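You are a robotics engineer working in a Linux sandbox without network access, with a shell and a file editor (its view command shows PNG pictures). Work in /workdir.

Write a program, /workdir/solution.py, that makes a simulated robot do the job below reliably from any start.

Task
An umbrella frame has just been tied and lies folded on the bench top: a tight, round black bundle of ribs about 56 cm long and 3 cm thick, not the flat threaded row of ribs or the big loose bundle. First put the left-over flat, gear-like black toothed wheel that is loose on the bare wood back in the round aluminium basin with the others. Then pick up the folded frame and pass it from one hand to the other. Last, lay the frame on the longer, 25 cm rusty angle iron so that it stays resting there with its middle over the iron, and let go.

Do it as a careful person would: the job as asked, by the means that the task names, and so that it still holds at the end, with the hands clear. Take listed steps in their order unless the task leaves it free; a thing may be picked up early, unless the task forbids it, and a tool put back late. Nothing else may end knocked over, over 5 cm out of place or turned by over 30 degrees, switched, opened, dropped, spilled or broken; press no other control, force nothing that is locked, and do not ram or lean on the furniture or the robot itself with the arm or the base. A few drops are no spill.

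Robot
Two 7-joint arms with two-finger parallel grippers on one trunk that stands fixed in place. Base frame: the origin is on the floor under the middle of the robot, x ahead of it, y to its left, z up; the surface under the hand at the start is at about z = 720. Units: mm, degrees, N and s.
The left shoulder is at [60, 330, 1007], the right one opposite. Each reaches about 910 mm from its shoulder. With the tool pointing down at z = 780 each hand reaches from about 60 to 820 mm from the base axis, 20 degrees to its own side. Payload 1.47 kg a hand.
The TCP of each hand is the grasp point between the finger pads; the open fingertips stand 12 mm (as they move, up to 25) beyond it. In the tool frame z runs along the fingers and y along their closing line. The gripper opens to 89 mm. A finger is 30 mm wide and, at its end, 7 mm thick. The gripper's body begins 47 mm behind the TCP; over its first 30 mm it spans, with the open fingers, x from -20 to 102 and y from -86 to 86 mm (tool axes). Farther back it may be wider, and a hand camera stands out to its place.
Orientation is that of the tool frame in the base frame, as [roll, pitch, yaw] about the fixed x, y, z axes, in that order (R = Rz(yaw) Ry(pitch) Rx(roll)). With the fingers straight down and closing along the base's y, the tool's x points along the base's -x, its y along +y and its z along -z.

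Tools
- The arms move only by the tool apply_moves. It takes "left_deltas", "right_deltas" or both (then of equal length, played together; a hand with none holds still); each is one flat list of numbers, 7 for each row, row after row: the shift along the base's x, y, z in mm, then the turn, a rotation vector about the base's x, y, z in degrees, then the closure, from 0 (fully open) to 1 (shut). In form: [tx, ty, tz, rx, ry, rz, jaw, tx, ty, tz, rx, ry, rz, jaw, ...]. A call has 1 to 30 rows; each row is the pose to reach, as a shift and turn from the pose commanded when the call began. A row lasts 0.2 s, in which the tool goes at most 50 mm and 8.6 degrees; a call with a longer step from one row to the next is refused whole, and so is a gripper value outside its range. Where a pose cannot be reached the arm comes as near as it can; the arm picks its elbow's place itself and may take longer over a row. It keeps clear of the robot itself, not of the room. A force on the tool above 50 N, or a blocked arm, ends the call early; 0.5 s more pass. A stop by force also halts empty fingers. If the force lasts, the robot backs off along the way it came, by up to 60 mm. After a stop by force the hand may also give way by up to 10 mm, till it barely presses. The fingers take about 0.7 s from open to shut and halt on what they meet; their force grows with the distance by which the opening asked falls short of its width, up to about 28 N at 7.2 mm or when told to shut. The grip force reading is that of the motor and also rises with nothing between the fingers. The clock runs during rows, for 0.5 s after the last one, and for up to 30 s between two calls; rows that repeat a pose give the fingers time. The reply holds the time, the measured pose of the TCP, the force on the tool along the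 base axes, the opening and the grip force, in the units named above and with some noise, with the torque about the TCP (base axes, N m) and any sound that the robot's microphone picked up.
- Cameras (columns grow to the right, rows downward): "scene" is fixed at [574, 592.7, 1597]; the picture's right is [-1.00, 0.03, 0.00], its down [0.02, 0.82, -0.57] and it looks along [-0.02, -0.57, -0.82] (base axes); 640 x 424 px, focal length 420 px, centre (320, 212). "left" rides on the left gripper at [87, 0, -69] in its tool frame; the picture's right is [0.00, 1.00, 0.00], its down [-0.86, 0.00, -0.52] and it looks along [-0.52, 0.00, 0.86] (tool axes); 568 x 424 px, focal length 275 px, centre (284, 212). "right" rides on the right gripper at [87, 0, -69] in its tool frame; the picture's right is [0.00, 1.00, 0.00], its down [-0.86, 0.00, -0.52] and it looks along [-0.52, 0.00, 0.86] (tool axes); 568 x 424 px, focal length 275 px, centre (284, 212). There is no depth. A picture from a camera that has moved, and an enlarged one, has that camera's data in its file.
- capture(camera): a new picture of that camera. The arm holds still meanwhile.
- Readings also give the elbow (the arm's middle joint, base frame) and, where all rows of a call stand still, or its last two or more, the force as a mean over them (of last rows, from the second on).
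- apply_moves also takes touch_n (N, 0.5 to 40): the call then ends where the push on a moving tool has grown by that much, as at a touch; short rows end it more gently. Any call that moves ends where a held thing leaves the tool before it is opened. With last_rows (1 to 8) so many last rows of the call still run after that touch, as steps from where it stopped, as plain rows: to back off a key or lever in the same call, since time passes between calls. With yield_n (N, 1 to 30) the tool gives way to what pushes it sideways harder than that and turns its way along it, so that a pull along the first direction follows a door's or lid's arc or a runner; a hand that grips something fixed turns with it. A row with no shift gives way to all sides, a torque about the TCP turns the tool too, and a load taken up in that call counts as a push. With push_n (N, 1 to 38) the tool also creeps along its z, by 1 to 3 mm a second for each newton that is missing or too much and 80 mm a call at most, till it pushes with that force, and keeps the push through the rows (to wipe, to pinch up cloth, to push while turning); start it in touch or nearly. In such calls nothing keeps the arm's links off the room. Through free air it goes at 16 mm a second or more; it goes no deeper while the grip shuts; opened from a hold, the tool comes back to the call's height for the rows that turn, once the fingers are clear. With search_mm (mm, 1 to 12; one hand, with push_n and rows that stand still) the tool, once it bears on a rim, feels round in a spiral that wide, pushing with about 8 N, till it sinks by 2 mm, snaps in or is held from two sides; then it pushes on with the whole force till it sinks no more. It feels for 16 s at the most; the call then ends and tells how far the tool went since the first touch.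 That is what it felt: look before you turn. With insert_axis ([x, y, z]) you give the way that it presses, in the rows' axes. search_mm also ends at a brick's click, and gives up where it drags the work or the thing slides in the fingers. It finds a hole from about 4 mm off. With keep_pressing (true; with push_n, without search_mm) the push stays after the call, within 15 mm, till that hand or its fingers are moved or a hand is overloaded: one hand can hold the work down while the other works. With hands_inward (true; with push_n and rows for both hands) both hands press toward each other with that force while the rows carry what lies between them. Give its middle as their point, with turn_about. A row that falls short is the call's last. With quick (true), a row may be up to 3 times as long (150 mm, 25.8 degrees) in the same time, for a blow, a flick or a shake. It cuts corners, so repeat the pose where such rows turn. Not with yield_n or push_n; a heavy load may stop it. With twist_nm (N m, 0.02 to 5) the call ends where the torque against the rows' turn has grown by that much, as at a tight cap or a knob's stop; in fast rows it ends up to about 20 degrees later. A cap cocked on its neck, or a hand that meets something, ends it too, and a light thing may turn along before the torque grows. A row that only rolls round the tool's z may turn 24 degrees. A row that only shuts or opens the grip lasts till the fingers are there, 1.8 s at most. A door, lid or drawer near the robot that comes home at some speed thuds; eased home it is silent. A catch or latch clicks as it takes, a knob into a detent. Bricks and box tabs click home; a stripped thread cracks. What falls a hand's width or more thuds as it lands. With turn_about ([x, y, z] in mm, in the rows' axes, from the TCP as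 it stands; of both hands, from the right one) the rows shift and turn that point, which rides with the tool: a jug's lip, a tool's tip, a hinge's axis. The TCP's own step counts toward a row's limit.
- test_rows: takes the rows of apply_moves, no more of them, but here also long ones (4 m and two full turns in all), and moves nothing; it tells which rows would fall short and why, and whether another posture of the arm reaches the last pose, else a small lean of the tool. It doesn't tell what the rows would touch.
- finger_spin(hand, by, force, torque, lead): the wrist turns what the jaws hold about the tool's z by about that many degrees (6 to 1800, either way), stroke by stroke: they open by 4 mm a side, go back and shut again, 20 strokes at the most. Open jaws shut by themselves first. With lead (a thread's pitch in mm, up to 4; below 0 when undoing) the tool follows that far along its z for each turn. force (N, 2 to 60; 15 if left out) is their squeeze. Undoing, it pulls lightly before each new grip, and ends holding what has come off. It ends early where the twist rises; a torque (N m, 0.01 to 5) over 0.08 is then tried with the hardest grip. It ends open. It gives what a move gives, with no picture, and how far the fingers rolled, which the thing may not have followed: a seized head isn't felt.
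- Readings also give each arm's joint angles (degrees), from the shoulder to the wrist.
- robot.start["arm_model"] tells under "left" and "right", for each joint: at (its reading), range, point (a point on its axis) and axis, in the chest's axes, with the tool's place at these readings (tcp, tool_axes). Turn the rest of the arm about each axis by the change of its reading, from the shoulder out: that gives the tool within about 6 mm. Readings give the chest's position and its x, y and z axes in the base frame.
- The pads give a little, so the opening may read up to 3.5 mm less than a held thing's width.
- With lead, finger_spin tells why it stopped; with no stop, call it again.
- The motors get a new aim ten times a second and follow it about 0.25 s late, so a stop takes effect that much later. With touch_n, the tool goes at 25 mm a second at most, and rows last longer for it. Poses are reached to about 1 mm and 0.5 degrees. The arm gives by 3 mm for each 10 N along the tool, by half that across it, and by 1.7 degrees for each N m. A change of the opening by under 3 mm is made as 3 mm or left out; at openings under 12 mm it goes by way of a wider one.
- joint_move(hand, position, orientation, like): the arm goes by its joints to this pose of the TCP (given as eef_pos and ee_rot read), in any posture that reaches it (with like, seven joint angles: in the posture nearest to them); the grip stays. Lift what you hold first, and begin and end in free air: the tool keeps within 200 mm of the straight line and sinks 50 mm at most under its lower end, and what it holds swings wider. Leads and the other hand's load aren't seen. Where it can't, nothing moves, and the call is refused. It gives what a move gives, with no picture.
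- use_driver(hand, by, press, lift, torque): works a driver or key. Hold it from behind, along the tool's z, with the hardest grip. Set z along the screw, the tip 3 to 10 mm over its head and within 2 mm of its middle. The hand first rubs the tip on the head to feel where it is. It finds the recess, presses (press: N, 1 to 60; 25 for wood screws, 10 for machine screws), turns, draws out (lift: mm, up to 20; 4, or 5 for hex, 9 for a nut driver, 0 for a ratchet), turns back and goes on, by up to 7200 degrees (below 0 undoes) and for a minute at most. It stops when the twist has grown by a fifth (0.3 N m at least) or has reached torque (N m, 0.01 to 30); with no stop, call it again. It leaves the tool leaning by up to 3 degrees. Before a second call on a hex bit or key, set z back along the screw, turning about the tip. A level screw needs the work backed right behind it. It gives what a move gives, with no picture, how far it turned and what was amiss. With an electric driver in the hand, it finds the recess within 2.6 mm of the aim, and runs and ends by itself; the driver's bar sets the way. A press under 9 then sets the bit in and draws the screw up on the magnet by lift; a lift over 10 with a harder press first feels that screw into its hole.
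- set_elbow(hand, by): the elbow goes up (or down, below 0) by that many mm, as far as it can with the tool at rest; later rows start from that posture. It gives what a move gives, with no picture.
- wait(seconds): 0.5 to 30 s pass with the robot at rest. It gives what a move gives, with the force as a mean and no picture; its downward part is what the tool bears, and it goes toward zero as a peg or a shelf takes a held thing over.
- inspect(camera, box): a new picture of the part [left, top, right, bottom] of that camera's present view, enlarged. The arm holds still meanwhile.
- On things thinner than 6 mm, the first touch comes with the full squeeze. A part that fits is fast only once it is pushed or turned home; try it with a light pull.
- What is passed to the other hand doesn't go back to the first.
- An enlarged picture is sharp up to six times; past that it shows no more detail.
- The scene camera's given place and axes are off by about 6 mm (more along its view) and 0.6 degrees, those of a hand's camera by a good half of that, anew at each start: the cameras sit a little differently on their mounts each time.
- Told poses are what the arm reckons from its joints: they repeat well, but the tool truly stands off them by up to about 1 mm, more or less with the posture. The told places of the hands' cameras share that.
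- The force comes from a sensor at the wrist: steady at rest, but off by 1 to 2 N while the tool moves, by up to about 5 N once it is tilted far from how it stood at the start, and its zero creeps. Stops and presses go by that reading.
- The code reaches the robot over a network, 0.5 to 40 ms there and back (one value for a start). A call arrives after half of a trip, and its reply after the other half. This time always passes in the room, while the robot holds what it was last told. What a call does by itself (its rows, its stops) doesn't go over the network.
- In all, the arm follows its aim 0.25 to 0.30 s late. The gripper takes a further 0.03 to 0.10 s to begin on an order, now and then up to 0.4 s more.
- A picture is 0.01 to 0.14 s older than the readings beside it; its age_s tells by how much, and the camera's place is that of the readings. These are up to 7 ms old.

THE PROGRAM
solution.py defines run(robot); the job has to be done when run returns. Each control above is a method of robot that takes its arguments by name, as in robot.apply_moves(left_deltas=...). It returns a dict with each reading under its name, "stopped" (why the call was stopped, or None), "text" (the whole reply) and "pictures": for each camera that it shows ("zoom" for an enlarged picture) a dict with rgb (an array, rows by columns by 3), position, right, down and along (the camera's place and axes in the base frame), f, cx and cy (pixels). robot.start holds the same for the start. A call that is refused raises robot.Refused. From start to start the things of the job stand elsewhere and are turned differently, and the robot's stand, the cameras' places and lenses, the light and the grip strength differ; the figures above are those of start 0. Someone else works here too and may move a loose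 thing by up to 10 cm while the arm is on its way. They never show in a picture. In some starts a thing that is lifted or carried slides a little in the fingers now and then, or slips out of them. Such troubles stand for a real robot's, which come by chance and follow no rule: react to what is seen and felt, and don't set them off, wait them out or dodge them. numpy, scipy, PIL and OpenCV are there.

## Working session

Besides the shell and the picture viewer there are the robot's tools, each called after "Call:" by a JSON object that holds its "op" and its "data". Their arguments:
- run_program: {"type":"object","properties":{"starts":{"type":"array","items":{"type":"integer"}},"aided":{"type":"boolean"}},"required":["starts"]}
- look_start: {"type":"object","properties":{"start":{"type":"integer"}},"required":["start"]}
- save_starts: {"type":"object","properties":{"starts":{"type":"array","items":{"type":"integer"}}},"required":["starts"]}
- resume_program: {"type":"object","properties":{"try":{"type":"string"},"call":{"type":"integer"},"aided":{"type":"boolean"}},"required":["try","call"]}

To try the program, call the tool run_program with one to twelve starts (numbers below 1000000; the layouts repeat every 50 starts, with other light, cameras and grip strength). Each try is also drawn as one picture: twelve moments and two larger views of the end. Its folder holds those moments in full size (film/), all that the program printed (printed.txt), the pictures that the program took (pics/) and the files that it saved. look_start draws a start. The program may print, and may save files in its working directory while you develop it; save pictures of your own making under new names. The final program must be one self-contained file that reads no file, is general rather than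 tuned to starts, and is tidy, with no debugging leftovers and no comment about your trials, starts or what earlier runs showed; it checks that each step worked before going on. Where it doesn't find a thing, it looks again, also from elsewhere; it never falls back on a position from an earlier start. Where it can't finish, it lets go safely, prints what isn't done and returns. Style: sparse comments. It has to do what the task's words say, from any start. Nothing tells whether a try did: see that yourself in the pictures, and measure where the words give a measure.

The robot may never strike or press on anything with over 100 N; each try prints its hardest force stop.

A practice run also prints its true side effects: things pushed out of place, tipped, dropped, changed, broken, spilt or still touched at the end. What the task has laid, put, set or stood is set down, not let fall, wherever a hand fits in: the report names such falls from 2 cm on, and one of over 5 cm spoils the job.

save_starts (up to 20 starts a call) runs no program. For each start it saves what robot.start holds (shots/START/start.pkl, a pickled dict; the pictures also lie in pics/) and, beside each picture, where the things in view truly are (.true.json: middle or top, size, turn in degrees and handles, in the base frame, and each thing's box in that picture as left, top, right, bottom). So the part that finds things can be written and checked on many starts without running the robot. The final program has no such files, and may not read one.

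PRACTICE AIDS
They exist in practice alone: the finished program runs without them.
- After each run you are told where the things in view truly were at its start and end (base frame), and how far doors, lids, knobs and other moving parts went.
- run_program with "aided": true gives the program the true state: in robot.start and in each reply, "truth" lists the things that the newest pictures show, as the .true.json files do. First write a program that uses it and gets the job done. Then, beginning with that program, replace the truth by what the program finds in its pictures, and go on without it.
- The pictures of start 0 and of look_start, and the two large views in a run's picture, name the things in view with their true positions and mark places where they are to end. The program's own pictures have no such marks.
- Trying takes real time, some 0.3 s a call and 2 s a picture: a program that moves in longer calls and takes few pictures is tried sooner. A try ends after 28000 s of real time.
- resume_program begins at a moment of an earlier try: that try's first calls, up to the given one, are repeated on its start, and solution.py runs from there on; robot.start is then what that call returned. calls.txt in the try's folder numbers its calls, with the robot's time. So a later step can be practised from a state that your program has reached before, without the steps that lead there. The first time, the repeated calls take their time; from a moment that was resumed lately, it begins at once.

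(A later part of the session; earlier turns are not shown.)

View /workdir/dev/g0.png

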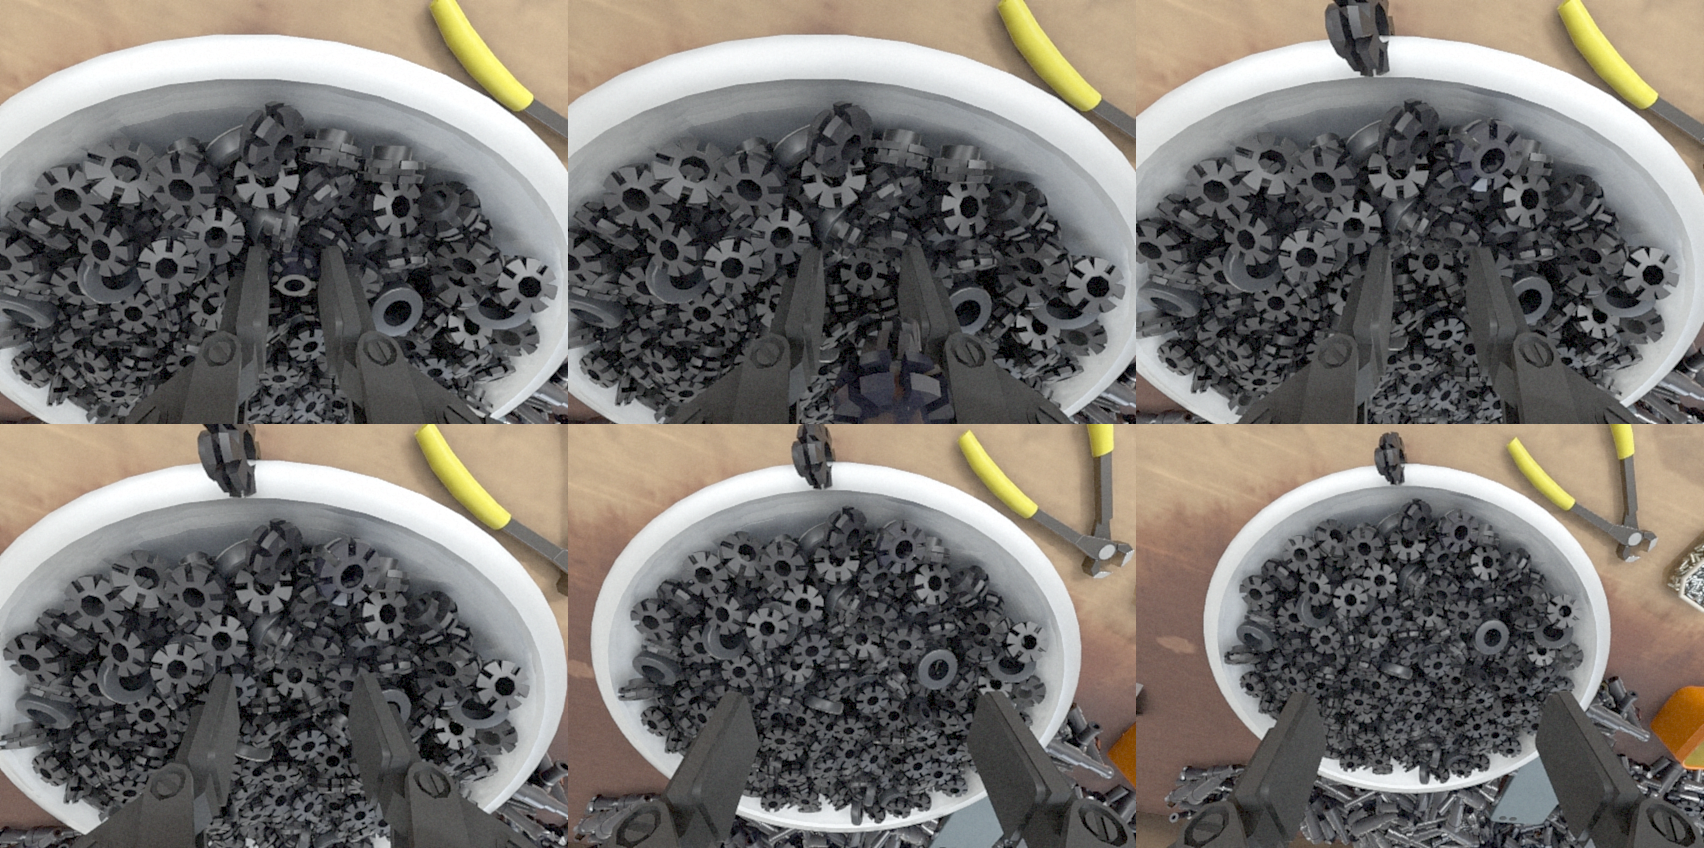

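```bash
cd /workdir/dev; cat mk.sh; wc -l p*.py; cat p1_vision.py
```

```text
cd /workdir/dev
cat p1_vision.py p2_plan.py p3_arms.py p4_job.py > final.py
if [ "$1" = final ]; then cp final.py ../solution.py; else cat final.py p9_debug.py $1 > ../solution.py; fi
python3 -c "import ast;ast.parse(open('/workdir/solution.py').read())"
  406 p1_vision.py
  261 p2_plan.py
  168 p3_arms.py
  397 p4_job.py
   71 p9_debug.py
 1303 total
"""Put the loose wheel in the basin, hand the folded frame over and lay it across the angle iron."""
from collections import namedtuple

import cv2
import numpy as np
from scipy.optimize import least_squares, minimize
from scipy.spatial.transform import Rotation

BENCH = 720.0
WHEEL_R, WHEEL_H = 12.0, 13.0
BASIN_R, BASIN_H, HEAP_H = 160.0, 60.0, 47.0
FRAME_HALF, FRAME_R = 280.0, 13.0
IRON_HALF, IRON_H = 120.5, 28.0
AREA = (140.0, 1160.0, -860.0, 660.0)
UP = np.array([0.0, 0.0, 1.0])

Rod = namedtuple("Rod", "middle axis")
Pose = namedtuple("Pose", "point axes")
Sighting = namedtuple("Sighting", "rod length has_end")


class Failure(Exception):
    pass


def unit(v):
    return v / np.linalg.norm(v)


def heading(yaw, rise=0.0):
    yaw, rise = np.radians([yaw, rise])
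    return np.array([np.cos(yaw) * np.cos(rise), np.sin(yaw) * np.cos(rise), np.sin(rise)])


def bearing(v):
    return float(np.degrees(np.arctan2(v[1], v[0])))


def elevation(v):
    return float(np.degrees(np.arcsin(np.clip(unit(v)[2], -1, 1))))


def wrap(angle):
    return (angle + 180.0) % 360.0 - 180.0


def flat_distance(a, b):
    return np.linalg.norm(np.asarray(a)[..., :2] - np.asarray(b)[..., :2], axis=-1)


def rod_distance(points, rod, half):
    """Distance in plan from points to a rod's centre line."""
    offset = np.asarray(points)[..., :2] - rod.middle[:2]
    way = unit(rod.axis[:2])
    along = np.clip(offset @ way, -half, half)
    return np.linalg.norm(offset - along[..., None] * way, axis=-1)


def fingertip(opening):
    """How far the fingertips stand beyond the TCP; they swing on 55 mm links."""
    return np.sqrt(55.0 ** 2 - (opening / 2 - 9.0) ** 2) - 30.0


# ---------------------------------------------------------------- seeing

def plane(height, cell, area=AREA):
    x, y = np.meshgrid(np.arange(area[0], area[1], cell), np.arange(area[2], area[3], cell), indexing="ij")
    return np.dstack([x, y, np.full(x.shape, BENCH + height)])


def around(point, reach):
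    return point[0] - reach, point[0] + reach, point[1] - reach, point[1] + reach


def ring(inner, outer):
    n = int(np.ceil(outer))
    r = np.hypot(*np.mgrid[-n:n + 1, -n:n + 1])
    return ((r >= inner) & (r <= outer)).astype(np.float32)


def mean_under(kernel, value, weight, least):
    """Weighted mean under a sliding kernel; it fades where less than `least` of the kernel is seen."""
    kernel = kernel / kernel.sum()
    total, seen = (cv2.filter2D(m.astype(np.float32), -1, kernel, borderType=cv2.BORDER_CONSTANT)
                   for m in (value * weight, weight))
    return total / np.maximum(seen, least)


def peak(score):
    return np.unravel_index(np.argmax(score), score.shape)


class View:
    """A picture as maps: tone is 1 on wood, about 0.5 on rusty iron and 0 on black or grey things."""

    WOOD_WARMTH = 0.55

    def __init__(self, picture, hand=None, wood=None):
        self.position = np.asarray(picture["position"], float)
        self.axes = np.array([picture["right"], picture["down"], picture["along"]], float)
        self.f, self.centre = picture["f"], np.array([picture["cx"], picture["cy"]]) - 0.5
        self.error = 3.0 if hand else 12.0
        rgb = cv2.GaussianBlur(picture["rgb"].astype(np.float32), (0, 0), 0.8) + 4.0
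        self.clear = np.ones(rgb.shape[:2], np.float32)
        if hand:
            self.hide_fingers(*hand)
        warmth = np.log(rgb[..., 0] / rgb[..., 2])
        redness = np.log(rgb[..., 0] / rgb[..., 1])
        light = rgb.mean(axis=2)
        self.wood = wood or self.wood_colour(warmth, redness, light)
        self.tone = 1 + (warmth - self.wood[0]) / self.WOOD_WARMTH
        self.redness = redness - self.wood[1]
        self.light = light / self.wood[2]
        self.colour = (np.abs(self.tone) * self.light).astype(np.float32)

    def wood_colour(self, warmth, redness, light):
        points = plane(0, 8, (300, 850, -550, 100))
        seen = self.sample(self.clear, points) > 0.99
        warmth, redness, light = (self.sample(m, points)[seen] for m in (warmth, redness, light))
        warm = warmth > np.percentile(warmth, 85) - 0.2
        pale = warm & (light >= np.percentile(light[warm], 70))
        return tuple(float(np.median(m[pale])) for m in (warmth, redness, light))

    def hide_fingers(self, tcp, axes, opening):
        tip = fingertip(opening) + 3
        for side in (-1, 1):
            corners = [(x, side * (opening / 2 + y), z) for x in (-18, 18)
                       for y, z in ((-2, tip), (10, tip), (-2, -45), (45, -45))]
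            outline = cv2.convexHull(self.pixels(tcp + np.array(corners) @ axes.T).astype(np.int32))
            cv2.fillConvexPoly(self.clear, outline, 0.0)

    def pixels(self, points):
        local = (points - self.position) @ self.axes.T
        pixels = self.centre + self.f * local[..., :2] / np.maximum(local[..., 2:], 1e-3)
        return np.clip(pixels, -9000, 9000).astype(np.float32)

    def sample(self, image, points):
        pixels = self.pixels(points)
        return cv2.remap(image, pixels[..., 0], pixels[..., 1], cv2.INTER_LINEAR)

    def thin_black(self, points, cell):
        """How fully narrow black things cover the coloured ground, and where that can be told."""
        seen = self.sample(self.clear, points) > 0.99
        colour = self.sample(self.colour, points) * seen
        disc = ring(0, 24 / cell).astype(np.uint8)
        ground = cv2.morphologyEx(cv2.blur(colour, (3, 3)), cv2.MORPH_CLOSE, disc)
        known = seen & (ground > 0.2 * self.sample(self.light, points).clip(0.6, None))
        cover = np.clip((1 - colour / np.maximum(ground, 1e-3) - 0.15) / 0.65, 0, 1)
        return cover * known, known.astype(np.float32)

    def bare(self, points):
        """Where the top is plainly bare: pale or red-stained wood, or blue cloth."""
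        tone, redness, light = (self.sample(m, points) for m in (self.tone, self.redness, self.light))
        wood = (tone > 0.68) & (tone < 1.6) & (redness > -0.1) & ((light > 0.5) | (redness > 0.05))
        cloth = (tone < -0.6) & (light > 0.3)
        steep = flat_distance(points, self.position) < 1.6 * (self.position[2] - BENCH)
        return (wood | cloth) & steep & (self.sample(self.clear, points) > 0.99)

    def behind(self, solids, points, cell):
        """The cells of a level plane that convex solids, given by their corners, hide from this camera."""
        hidden = np.zeros(points.shape[:2], np.uint8)
        for corners in solids:
            rays = corners - self.position
            cast = self.position + rays * (points[0, 0, 2] - self.position[2]) / np.minimum(rays[:, 2:], -5)
            cells = np.rint((cast - points[0, 0])[:, 1::-1] / cell).astype(np.int32)
            cv2.fillConvexPoly(hidden, cv2.convexHull(cells), 1)
        return hidden > 0

    def iron_evidence(self):
        """+1 on what looks like rusty iron, -1 on wood, 0 on whatever may hide either."""
        tone = cv2.GaussianBlur(self.tone, (0, 0), 0.8)
        evidence = np.interp(tone, [0.12, 0.28, 0.6, 0.82], [0, 1, 1, -1])
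        return (evidence * self.clear * (self.light > 0.25)).astype(np.float32)


def best_bar(value, cell, length, width, margin, contrast):
    """Score, cell and yaw of the bar-shaped patch of a plan map that stands out most from its margin."""
    reach = int((length / 2 + 60) / cell)
    x, y = np.mgrid[-reach:reach + 1, -reach:reach + 1] * cell
    best = (-np.inf, None, None)
    for yaw in np.arange(0, 180, 3.0):
        c, s, _ = heading(yaw)
        beyond, beside = np.abs(x * c + y * s) - length / 2, np.abs(y * c - x * s) - width / 2
        inside = (beyond <= 0) & (beside <= 0)
        flanks = (beyond <= 0) & (beside >= margin[0]) & (beside <= margin[1])
        ends = (beside <= 0) & (beyond >= margin[0]) & (beyond <= 2 * margin[1])
        kernel = inside / inside.sum() - contrast[0] * flanks / flanks.sum() - contrast[1] * ends / ends.sum()
        score = cv2.filter2D(value.astype(np.float32), -1, kernel.astype(np.float32), borderType=cv2.BORDER_CONSTANT)
        at = peak(score)
        if score[at] > best[0]:
            best = (float(score[at]), at, yaw)
    return best


def find_basin(views):
    """The middle of the bright rim round the dark heap."""
    cell = 4.0
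    points = plane(BASIN_H, cell)
    rim, heap = ring(148 / cell, 158 / cell), ring(0, 115 / cell)
    total, count = 0, 0
    for view in views:
        seen = view.sample(view.clear, points)
        grey = np.abs(view.sample(view.tone, points)) < 0.45
        light = view.sample(view.light, points)
        total = total + np.stack([grey & (light > 0.75), grey & (light < 0.6)]) * seen
        count = count + seen
    shares, seen = total / np.maximum(count, 1e-3), np.minimum(count, 1)
    score = mean_under(rim, shares[0], seen, 0.5) * mean_under(heap, shares[1], seen, 0.5)
    at = peak(score)
    return points[at] if score[at] > 0.3 else None


def find_hollows(views, basin):
    """Spots on the heap as (height round the spot, spot), from the level at which the pictures agree best."""
    def blur(image):
        return cv2.GaussianBlur(image, (0, 0), 2.5)

    cell, levels = 1.5, np.arange(30, 75, 1.5)
    images, agreement, seen = [np.log(view.light) for view in views], [], True
    for level in levels:
        points = plane(level, cell, around(basin, 125))
        seen = seen & np.all([view.sample(view.clear, points) > 0.99 for view in views], axis=0)
        detail = np.array([plan - blur(plan) for plan in map(View.sample, views, images, [points] * len(views))])
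        agreement.append(blur(detail.mean(axis=0) ** 2) / (blur((detail ** 2).mean(axis=0)) + 1e-5))
    relief = cv2.medianBlur(levels[np.argmax(agreement, axis=0)].astype(np.float32), 5)
    relief[~seen] = 2 * BASIN_H
    discs = [ring(0, radius / cell) for radius in (WHEEL_R, 2 * WHEEL_R)]
    height = np.mean([cv2.dilate(relief, disc.astype(np.uint8)) + cv2.filter2D(relief, -1, disc / disc.sum())
                      for disc in discs], axis=0) / 2
    height, points = height[::3, ::3], points[::3, ::3]
    inside = (flat_distance(points, basin) < 95) & (height < BASIN_H + 5)
    return list(zip(height[inside], points[inside]))


def find_wheels(view, solids, area=AREA, cell=2.0):
    """Wheel-sized black discs with bare wood round them, as (score, middle), the best first."""
    points = plane(WHEEL_H / 2, cell, area)
    cover, known = view.thin_black(points, cell)
    seen = (view.sample(view.clear, points) > 0.99) & ~view.behind(solids, points, cell)
    disc, halo = ring(0, 11 / cell), ring(19 / cell, 28 / cell)
    tone = view.sample(view.tone, points)
    open_ground = known * (1 - cover) * (tone > 0.3) * (tone < 1.35)
    score = mean_under(disc, cover, seen, 0.9) * mean_under(halo, open_ground, seen, 0.5) ** 2
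    found = []
    for _ in range(4):
        at = peak(score)
        if score[at] < 0.3:
            break
        middle = points[at]
        for _ in range(3):
            weight = cover * seen * (flat_distance(points, middle) < 18)
            middle = np.tensordot(weight, points, 2) / weight.sum()
        found.append((float(score[at]), middle))
        score[flat_distance(points, middle) < 40] = 0
    return found


def find_iron(views, near=None):
    """The angle iron's ridge, from a fit of its two faces to the pictures."""
    cell = 4.0
    area = AREA if near is None else around(near, 280)
    points = plane(IRON_H / 3, cell, area)
    maps = [view.iron_evidence() for view in views]
    evidence = np.array([view.sample(m, points) for view, m in zip(views, maps)])
    evidence = evidence.sum(axis=0) / np.maximum(np.abs(evidence).sum(axis=0), 1)
    score, at, yaw = best_bar(evidence, cell, 2 * IRON_HALF, 44, (16, 28), (0.25, 0.25))
    if score < (1.1 if near is None else 0.7):
        return None
    along, across = np.meshgrid(np.linspace(-IRON_HALF, IRON_HALF, 121), np.linspace(-27.5, 27.5, 28))

    def misfit(pose):
        axis, side = heading(pose[2]), heading(pose[2] + 90)
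        middle = np.array([pose[0], pose[1], BENCH + IRON_H])
        faces = middle + along[..., None] * axis + across[..., None] * side - np.abs(across)[..., None] * UP
        normals = np.sign(across)[..., None] * side + UP
        total = 0.0
        for view, image in zip(views, maps):
            sight = view.position - middle
            facing = np.maximum(normals @ unit(sight), 0)
            total -= (view.sample(image, faces) * facing).mean() * 1e6 / (sight @ sight) / view.error
        return total

    pose = np.array([*points[at][:2], yaw])
    for step in (8.0, 3.0):
        simplex = np.vstack([pose, pose + np.diag([step, step, step / 3])])
        pose = minimize(misfit, pose, method="Nelder-Mead",
                        options={"initial_simplex": simplex, "xatol": 0.1, "fatol": 1e-3}).x
    return Rod(np.array([pose[0], pose[1], BENCH + IRON_H]), heading(pose[2]))


def trace_frame(view, guess, leeway):
    """Two points on the frame's line in one picture, and those of its ends that show."""
    cell = 2.0
    side = unit(np.cross(guess.axis, guess.middle - view.position))
    along, across = np.arange(-440, 441, cell), np.arange(-leeway - 50, leeway + 51, cell)

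    def strip(shift, slope, across):
        offsets = across[None, :] + shift + slope * along[:, None]
        return guess.middle + along[:, None, None] * guess.axis + offsets[..., None] * side

    cover, _ = view.thin_black(strip(0, 0, across), cell)
    bars = cv2.filter2D(cover.astype(np.float32), -1, np.float32([[-1] * 4 + [0] * 4 + [1] * 9 + [0] * 4 + [-1] * 4]) / 9)
    rows = np.flatnonzero(np.abs(along) <= FRAME_HALF)
    shift, slope = np.meshgrid(np.arange(-leeway, leeway + 1, cell), np.arange(-leeway, leeway + 1, 4.0) / FRAME_HALF)
    columns = np.rint((shift[..., None] + slope[..., None] * along[rows] - across[0]) / cell).astype(int)
    at = peak(bars[rows, columns.clip(0, len(across) - 1)].sum(axis=-1))
    shift, slope = shift[at], slope[at]
    across = np.arange(-50, 51, cell)
    core, flanks = np.abs(across) <= 18, (np.abs(across) > 20) & (np.abs(across) < 30)
    for _ in range(2):
        cover, known = view.thin_black(strip(shift, slope, across), cell)
        width = cover[:, core].sum(axis=1) * cell
        visible = known[:, np.abs(across) <= 20].min(axis=1) > 0
        solid = visible & (width > 13) & (cover[:, flanks].mean(axis=1) < 0.25)
        if solid.sum() * cell < 70:
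            return None
        centres = (cover[solid][:, core] @ across[core]) * cell / width[solid]
        more_slope, more_shift = np.polyfit(along[solid], centres, 1)
        shift, slope = shift + more_shift, slope + more_slope
    section = np.median(cover[solid], axis=0)
    if (section > section.max() / 2).sum() * cell > 2.4 * FRAME_R:
        return None
    line = strip(shift, slope, np.zeros(1))[:, 0]
    filled = cv2.blur(cover[:, np.abs(across) <= 4].mean(axis=1, keepdims=True), (1, 3))[:, 0] > 0.4
    on_wood = visible & (view.sample(view.tone, strip(shift, slope, across[core])).min(axis=1) > -0.35)
    fits = np.convolve(visible * np.where(filled, 1.0, -1.0), np.ones(len(rows)), "same") - np.abs(along) / 50
    ends = {}
    for sign in (-1, 1):
        beyond = sign * (along - along[np.argmax(fits)]) - FRAME_HALF
        for k in np.flatnonzero((np.abs(beyond) <= 20) & (np.abs(along) < along[-10]))[::-sign]:
            inner, outer = k - sign * np.arange(36), k + sign * np.arange(1, 9)
            if filled[k] and solid[inner].mean() > 0.55 and not filled[outer].any():
                if on_wood[k - 9:k + 9].all():
                    ends[sign] = line[k] + sign * guess.axis * cell / 2
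                break
    return line[np.flatnonzero(solid)[[0, -1]]], ends


def fit_frame(views, guess, prior, leeway=40):
    """The frame in space from its traces; prior(rod) gives scaled residuals of what else is known."""
    rod = guess
    for _ in range(2):
        traces = [(view, trace_frame(view, rod, leeway)) for view in views]
        traces = [(view, *trace) for view, trace in traces if trace]
        if not traces:
            return None

        def residuals(p):
            trial = Rod(p[:3], heading(p[3], p[4]))
            out = [*prior(trial), *(trial.middle - guess.middle) / 300]
            for view, line, ends in traces:
                normal = unit(np.cross(trial.axis, trial.middle - view.position))
                out += [(point - trial.middle) @ normal / view.error for point in line]
                for sign, point in ends.items():
                    end = trial.middle + sign * FRAME_HALF * trial.axis - view.position
                    out.append(end @ np.cross(normal, unit(point - view.position)) / (1.5 * view.error))
            return out

        p = least_squares(residuals, [*rod.middle, bearing(rod.axis), elevation(rod.axis)],
                          loss="soft_l1", x_scale=[1, 1, 1, 0.2, 0.2]).x
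        rod, leeway = Rod(p[:3], heading(p[3], p[4])), 24
    return Sighting(rod, sum(np.linalg.norm(line[1] - line[0]) for _, line, _ in traces),
                    any(ends for _, _, ends in traces))


def over_ridge(rod, iron):
    """Where the rod crosses the iron's ridge in plan: the distances from the middle of each, or None."""
    ways = np.array([rod.axis[:2], -iron.axis[:2]]).T
    if abs(np.linalg.det(ways)) < 0.1:
        return None
    on_rod, on_iron = np.linalg.solve(ways, (iron.middle - rod.middle)[:2])
    return (on_rod, on_iron) if abs(on_rod) < FRAME_HALF and abs(on_iron) < IRON_HALF else None


def find_frame(views, iron):
    """The frame where it lies: flat on the bench, across the iron or propped on something else."""
    def low(rod):
        return [(rod.middle[2] + end * rod.axis[2] - BENCH - 2 * FRAME_R) / 40 for end in (-FRAME_HALF, FRAME_HALF)]

    def end_down(rod):
        return [(rod.middle[2] - FRAME_HALF * abs(rod.axis[2]) - BENCH - FRAME_R) / 2]

    def flat(rod):
        return end_down(rod) + [rod.axis[2] * FRAME_HALF]

    def on_ridge(rod):
        normal = unit(np.cross(rod.axis, iron.axis))
        return end_down(rod) + [((rod.middle - iron.middle) @ normal * np.sign(normal[2]) - FRAME_R) / 2]

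    cell = 4.0
    points = plane(2 * FRAME_R, cell)
    sightings = []
    for view in views:
        score, at, yaw = best_bar(view.thin_black(points, cell)[0], cell, 2 * FRAME_HALF, 18, (8, 17), (1, 0))
        sighting = fit_frame(views, Rod(points[at], heading(yaw)), low) if score > 0.25 else None
        if sighting and sighting.has_end and sighting.length > 350 and abs(elevation(sighting.rod.axis)) < 16:
            sightings.append(sighting)
    if not sightings:
        return None
    rod = max(sightings, key=lambda found: found.length).rod
    if iron is not None and over_ridge(rod, iron):
        prior = on_ridge
    else:
        prior = flat if abs(elevation(rod.axis)) < 5 else end_down
    sighting = fit_frame(views, rod, prior, leeway=24)
    return sighting.rod if sighting else rod
```

```bash
cd /workdir/dev; cat p4_job.py
```

```text
# ---------------------------------------------------------------- the job

CARRY = BENCH + FRAME_R + 62
TURNING = {"left": np.array([480.0, -60.0, CARRY]), "right": np.array([520.0, -270.0, CARRY])}
SURVEYS = [{"left": (360, 80, 1100), "right": (360, -340, 1100)}, {"left": (590, 150, 1050), "right": (610, -270, 1050)},
           {"left": (520, -30, 1050), "right": (560, -480, 1050)}, {"left": (400, 330, 1100), "right": (400, -110, 1100)}]
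PARKING = {hand: lookout(hand, (320, 520 * SIDE[hand], 1050)) for hand in SIDE}


def same_height(known):
    def prior(rod):
        sign = np.sign(rod.axis @ known.axis)
        return [(rod.middle[2] - known.middle[2] + end * (sign * rod.axis[2] - known.axis[2])) / 2
                for end in (-FRAME_HALF, FRAME_HALF)]
    return prior


def between_pads(rod, pose):
    """The held frame in the tool's axes."""
    grip = to_tool(rod, pose)
    return Rod(grip.middle * [1, 0, 1], unit(grip.axis * [1, 0, 1]))


def pinch_point(grip):
    return grip.middle - grip.middle[0] / grip.axis[0] * grip.axis


def middle_over(rod, iron, margin):
    offset = rod.middle - iron.middle
    return abs(offset @ iron.axis) < IRON_HALF - 25 and abs(np.cross(iron.axis, offset)[2]) < margin


class Job:
    def __init__(self, robot):
        self.arms = Arms(robot)
        self.bench = Bench()
        self.wheel = self.wheel_grip = self.lost_at = self.grip = None
        self.lookalikes = []
        self.todo = ["the wheel is not in the basin", "the frame is not passed over", "the frame is not on the iron"]

    def survey(self, wanted):
        """Looks over the bench from more and more places until wanted() holds."""
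        arms, bench, views = self.arms, self.bench, []
        for number, places in enumerate(SURVEYS):
            for hand in sorted(SIDE, key=lambda hand: SIDE[hand] * (arms.pose(hand).point[1] - places[hand][1])):
                arms.swing(hand, lookout(hand, places[hand]), opening=89)
            views += [arms.look(hand) for hand in SIDE]
            if number == 0:
                continue
            basin = find_basin(views)
            bench.basin = bench.basin if basin is None else basin
            bench.iron = find_iron(views) or bench.iron and find_iron(views, bench.iron.middle)
            bench.frame = find_frame(views, bench.iron)
            if bench.basin is None:
                continue
            sightings = [found for view in views for found in find_wheels(view, bench.solids())]
            self.wheel = self.likely_wheel(sightings, self.lost_at, 180)
            if self.wheel is not None and not self.lookalikes:
                self.lookalikes = [middle for _, middle in sightings if flat_distance(middle, self.wheel) > 40]
            bench.chart(views, self.wheel)
            if wanted():
                return True
        return False

    def skim(self, hand, goals, outline, margin, **things):
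        """Poses through the goals, raised as far as outline(pose) needs to pass over the things on the bench."""
        arms = self.arms
        poses = arms.path(hand, goals, 20, 5)
        levels = []
        for pose in poses:
            points = outline(pose)
            tops = np.minimum(self.bench.height(points, **things), BENCH + BASIN_H + 8)
            levels.append(pose.point[2] + max((tops - points[:, 2]).max() + margin, 0))
        levels = np.maximum.accumulate(levels)
        for k in range(len(levels) - 1, 0, -1):
            levels[k - 1] = max(levels[k - 1], levels[k] - 15)
        here = arms.pose(hand)
        rise = arms.path(hand, [raised(here, levels[0] - poses[0].point[2])], 15, 5)
        return rise + [raised(pose, level - pose.point[2]) for pose, level in zip(poses, levels)]

    # The wheel

    def likely_wheel(self, sightings, expected, leeway):
        """The best sighting; near the expected place a fainter one will do, unless it was there all along."""
        best, wheel = 0.75, None
        for score, middle in sightings:
            if expected is not None and flat_distance(middle, expected) < leeway:
                score += 0.3 * all(flat_distance(middle, other) > 20 for other in self.lookalikes)
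            if score > best:
                best, wheel = score, middle
        return wheel

    def holds_wheel(self, hand):
        return self.arms.jaw[hand] == 1 and 7 < self.arms.width(hand) < 30

    def return_wheel(self):
        arms, bench = self.arms, self.bench
        self.survey(lambda: self.wheel is not None and bench.frame and bench.iron)
        for _ in range(6):
            if self.wheel is None:
                raise Failure("no loose wheel or no basin in sight")
            hand = min(SIDE, key=lambda hand: 2 * min(option[0] for option in wheel_grasps(bench, hand, self.wheel))
                       + min(20, *(option[0] for option in basin_poses(bench, hand))))
            arms.swing(OTHER[hand], PARKING[OTHER[hand]])
            taken = self.take_wheel(hand)
            placed = taken and self.set_wheel_down(hand)
            self.lost_at = None if placed else arms.pose(hand).point
            self.survey(lambda: bench.frame and bench.iron and (placed or self.wheel is not None))
            if self.wheel is None and taken and (placed or flat_distance(self.lost_at, bench.basin) < BASIN_R + 30):
                return
        raise Failure("the wheel could not be moved")

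    def sight_wheel(self, hand):
        """Looks for the wheel under the hand, then from higher up."""
        for lift in (0, 110):
            if lift:
                self.arms.move(hand, raised(self.arms.pose(hand), lift))
            view = self.arms.look(hand)
            wheel = self.likely_wheel(find_wheels(view, self.bench.solids(), around(self.wheel, 170), 1.0), self.wheel, 25)
            if wheel is not None:
                self.wheel = wheel
                self.bench.chart([view], wheel)
                return True
        return False

    def take_wheel(self, hand):
        arms = self.arms
        for _ in range(6):
            aim = self.wheel
            option = arms.choose(hand, wheel_grasps(self.bench, hand, aim))
            if option is None:
                return False
            pose = option[1]
            arms.hover(hand, raised(pose, 45), WHEEL_OPENING)
            if not self.sight_wheel(hand):
                return False
            if flat_distance(aim, self.wheel) > 14 or not arms.is_at(hand, raised(pose, 45)):
                continue
            pose = Pose(pose.point + self.wheel - aim, pose.axes)
            arms.move(hand, raised(pose, 20))
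            arms.feel(hand, pose, 4)
            if arms.pose(hand).point[2] < pose.point[2] + 4:
                arms.set_fingers(hand, 0)
            if self.holds_wheel(hand) and arms.move(hand, raised(pose, 12), step=8) and self.holds_wheel(hand):
                self.wheel_grip = to_tool(Rod(self.wheel, UP), pose)
                return True
            arms.move(hand, raised(pose, 45), opening=WHEEL_OPENING, step=15)
        return False

    def set_wheel_down(self, hand):
        """Sets the wheel on the heap or, failing that, where the other hand can get it; True for the heap."""
        arms, bench = self.arms, self.bench

        def outline(pose):
            return np.vstack([hand_outline(pose, opening) for opening in (24, 70)])

        def route(option):
            return self.skim(hand, [option[1]], outline, 14)

        for _ in range(3):
            option = arms.choose(hand, basin_poses(bench, hand), route)
            if option is None:
                break
            arrived = arms.follow(hand, route(option))
            if not self.holds_wheel(hand):
                return False
            view = arms.look(hand)
            basin = find_basin([view, arms.look("scene")])
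            if basin is not None and flat_distance(basin, bench.basin) > 25:
                bench.basin = basin
            elif arrived:
                return self.nestle_wheel(hand, view)
        option = arms.choose(hand, relay_poses(bench, hand), route)
        if option:
            arms.follow(hand, route(option))
        self.put_down(hand)
        return False

    def nestle_wheel(self, hand, view):
        """Sets the wheel in a hollow of the heap, where it lies below the rim and levers no other piece up."""
        arms, basin, here = self.arms, self.bench.basin, self.arms.pose(hand)
        wheel = from_tool(self.wheel_grip, here)
        sideways = np.copysign(40, (basin - here.point) @ here.axes[:, 1]) * here.axes[:, 1]
        arms.move(hand, Pose(here.point + sideways, here.axes), step=20)
        hollows = find_hollows([view, arms.look(hand)], basin) + [(BASIN_H, wheel.middle)]
        options = [(height, Pose(here.point + (spot - wheel.middle) * [1, 1, 0], here.axes)) for height, spot in hollows]
        arms.move(hand, min(options, key=lambda option: option[0] + strain(hand, option[1]))[1], step=20)
        bottom = wheel.middle[2] - WHEEL_R * np.hypot(*wheel.axis[:2]) - WHEEL_H / 2 * abs(wheel.axis[2])
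        return self.put_down(hand, BENCH + HEAP_H + max(lowest_tip(here, 2 * WHEEL_R) - bottom, 0))

    def put_down(self, hand, level=BENCH - 2):
        """Lowers what the hand holds until it rests, or the tips reach this level, and lets go; False if it was gone."""
        arms = self.arms
        here = arms.pose(hand)
        if arms.width(hand) > 7:
            arms.feel(hand, raised(here, level - lowest_tip(here, arms.width(hand))), 1.5, step=1.5)
        held = arms.width(hand) > 7
        # The fingers open wider as they rise, so that they neither plough the heap nor lift a wedged piece.
        arms.set_fingers(hand, 34)
        for rise, opening in ((7, 34), (8, 50), (36, 89)):
            arms.draw_back(hand, rise, opening)
        return held

    # The frame

    def holds_frame(self, hand):
        return self.arms.jaw[hand] == 1 and 18 < self.arms.width(hand) < 34

    def take_frame(self, hand, passing):
        arms, bench, watcher = self.arms, self.bench, OTHER[hand]
        for _ in range(5):
            option = arms.choose(hand, frame_grasps(bench, hand, passing))
            if option is None:
                return False
            pose, aim = option[1], bench.frame
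            self.watch(watcher, aim, pose.point)
            arms.hover(hand, raised(pose, 45), FRAME_OPENING)
            views = [arms.look(hand), arms.look(watcher)]
            sighting = fit_frame(views, aim, same_height(aim), leeway=130)
            if sighting is None:
                return False
            bench.frame = sighting.rod
            before, now = to_tool(aim, pose), to_tool(bench.frame, pose)
            if np.linalg.norm(now.middle - before.middle) > 15 or now.axis @ before.axis < 0.995:
                continue
            if not arms.is_at(hand, raised(pose, 45)):
                continue
            now = to_tool((fit_frame(views[:1], bench.frame, same_height(aim), leeway=24) or sighting).rod, pose)
            turned = Rotation.from_rotvec([0, 0, np.arctan(now.axis[1] / now.axis[0])]).as_matrix()
            pose = Pose(pose.point + pinch_point(now)[1] * pose.axes[:, 1], pose.axes @ turned)
            arms.move(hand, raised(pose, 30))
            arms.feel(hand, pose, 4)
            if arms.pose(hand).point[2] < pose.point[2] + 4:
                arms.set_fingers(hand, 0)
            if self.holds_frame(hand):
                self.grip = between_pads(bench.frame, arms.pose(hand))
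                return True
            arms.set_fingers(hand, FRAME_OPENING)
            arms.move(hand, raised(pose, 45))
        return False

    def watch(self, hand, rod, working):
        option = self.arms.choose(hand, watching_poses(hand, rod, working))
        self.arms.swing(hand, option[1] if option else PARKING[hand], opening=89)

    def measure_grip(self, hand, view):
        """Updates how the frame lies in the hand from another camera's picture, and gives its place."""
        pose, grip = self.arms.pose(hand), self.grip

        def pinched(rod):
            held = to_tool(rod, pose)
            pinch = pinch_point(held)
            return [pinch[1] / 2, held.axis[1] * 100, (pinch[2] - pinch_point(grip)[2]) / 4,
                    (held.middle - grip.middle) @ grip.axis / 7]

        sighting = fit_frame([view], from_tool(grip, pose), pinched, leeway=90)
        if sighting:
            self.grip = between_pads(sighting.rod, pose)
        return from_tool(self.grip, pose)

    def carrying(self, hand, rod, roll=0.0):
        """The way to take the held frame over rod's place; a wide turn is made level, over the open bench."""
        arms = self.arms
        goals = [holding_pose(self.grip, rod, roll)]
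        if arms.turn_to(hand, goals[0]) > 30:
            goals[:0] = [holding_pose(self.grip, Rod(TURNING[hand], heading(bearing(axis))))
                         for axis in (from_tool(self.grip, arms.pose(hand)).axis, rod.axis)]
        return self.skim(hand, goals, lambda pose: frame_outline(from_tool(self.grip, pose)), 28, frame=False)

    def carry(self, hand, rod, roll=0.0):
        return self.arms.follow(hand, self.carrying(hand, rod, roll)) and self.holds_frame(hand)

    def present(self, hand, toward):
        """Holds the frame level and square in front of the robot, close to where it is."""
        middle = from_tool(self.grip, self.arms.pose(hand)).middle
        rod = Rod(np.array([*np.clip(middle[:2], [390, -230], [520, -110]), CARRY]), np.array([0.0, toward, 0.0]))
        self.carry(hand, rod)
        return self.holds_frame(hand)

    def pass_frame(self, giver):
        arms, taker = self.arms, OTHER[giver]
        away = np.array([0.0, 120.0 * SIDE[taker], 0.0])
        for _ in range(4):
            if not self.present(giver, SIDE[taker]):
                return False
            self.watch(taker, from_tool(self.grip, arms.pose(giver)), arms.pose(giver).point)
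            rod = self.measure_grip(giver, arms.look(taker))
            if abs(elevation(rod.axis)) > 4 or not self.holds_frame(giver):
                continue
            pose = gripping_pose(Rod(rod.middle, -rod.axis), max(GRIP_OFFSET, 2 * GRIP_OFFSET + self.grip.middle[0]))
            beside = Pose(pose.point + away + 150 * UP, pose.axes)
            arms.swing(taker, beside)
            if arms.move(taker, raised(pose, 50), opening=FRAME_OPENING + 12) and self.holds_frame(giver):
                arms.feel(taker, pose, 3, step=5)
                if arms.is_at(taker, pose):
                    arms.set_fingers(taker, 0)
            if self.holds_frame(taker):
                self.grip = between_pads(rod, arms.pose(taker))
                arms.set_fingers(giver, FRAME_OPENING + 12)
                passed, here = self.holds_frame(taker), arms.pose(giver)
                arms.move(giver, raised(here, 60), Pose(here.point - away + 200 * UP, here.axes))
                return passed
            arms.set_fingers(taker, FRAME_OPENING + 12)
            arms.move(taker, raised(pose, 50), beside)
        return False

    def hand_over(self):
        """Gets the frame into the hand that is better placed to lay it, by way of the other."""
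        bench = self.bench
        for _ in range(5):
            if not (bench.frame and bench.iron):
                raise Failure("no frame or no iron in sight")
            taker = min(SIDE, key=lambda hand: flat_distance(SHOULDERS[hand], bench.iron.middle))
            if self.take_frame(OTHER[taker], True) and self.pass_frame(OTHER[taker]):
                return taker
            self.let_go()
            self.survey(lambda: bench.frame and bench.iron)
        raise Failure("the frame could not be passed")

    def lay_frame(self, hand):
        arms, bench, watcher = self.arms, self.bench, OTHER[hand]

        def laid(option, lift):
            rest = resting_rod(bench.iron, *option[2])
            return Rod(rest.middle + lift * UP, option[3] * rest.axis), option[4]

        for _ in range(5):
            if not self.holds_frame(hand):
                return
            option = arms.choose(hand, lay_options(bench, hand, self.grip), lambda option: self.carrying(hand, *laid(option, 35)))
            if option is None:
                raise Failure("the iron is out of reach")
            aim = bench.iron
            self.watch(watcher, laid(option, 0)[0], option[1].point)
            if not self.carry(hand, *laid(option, 35)):
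                continue
            views = [arms.look(watcher), arms.look(hand)]
            self.measure_grip(hand, views[0])
            iron = find_iron(views, aim.middle) or aim
            bench.iron = Rod(iron.middle, iron.axis * np.sign(iron.axis @ aim.axis))
            if flat_distance(iron.middle, aim.middle) > 20 or bench.iron.axis @ aim.axis < 0.99:
                continue
            pose = holding_pose(self.grip, *laid(option, 0))
            if not (arms.move(hand, raised(pose, 15), step=15, turn=3) and self.holds_frame(hand)):
                continue
            arms.feel(hand, raised(pose, -12), 2.5, step=2)
            if not self.holds_frame(hand):
                return
            rod = self.measure_grip(hand, arms.look(watcher))
            if middle_over(rod, bench.iron, 18) and abs(rod.middle[2] - laid(option, 0)[0].middle[2]) < 12:
                arms.set_fingers(hand, 40)
                arms.draw_back(hand, 50)
                return
            arms.move(hand, raised(arms.pose(hand), 35), step=15)

    def frame_rests(self):
        frame, iron = self.bench.frame, self.bench.iron
        return over_ridge(frame, iron) and middle_over(frame, iron, 22) and abs(frame.axis @ iron.axis) < 0.87

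    def rest_frame(self, hand):
        """From here on only the receiving hand touches the frame."""
        bench = self.bench
        for _ in range(5):
            if self.holds_frame(hand) or self.take_frame(hand, False):
                self.lay_frame(hand)
            self.let_go()
            if not self.survey(lambda: bench.frame and bench.iron):
                raise Failure("no frame or no iron in sight")
            if self.frame_rests():
                return
        raise Failure("the frame does not stay on the iron")

    def let_go(self):
        """Sets down whatever a hand still holds."""
        for hand in SIDE:
            if self.arms.jaw[hand] == 1:
                if self.grip is not None and self.holds_frame(hand):
                    self.present(hand, np.copysign(1, from_tool(self.grip, self.arms.pose(hand)).axis[1]))
                self.put_down(hand)

    def run(self):
        self.return_wheel()
        self.todo.pop(0)
        taker = self.hand_over()
        self.todo.pop(0)
        self.rest_frame(taker)


def run(robot):
    job = Job(robot)
    try:
        job.run()
    except (Failure, robot.Refused) as trouble:
        print(f"Stopped ({trouble}): {'; '.join(job.todo)}.")
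        job.let_go()
```

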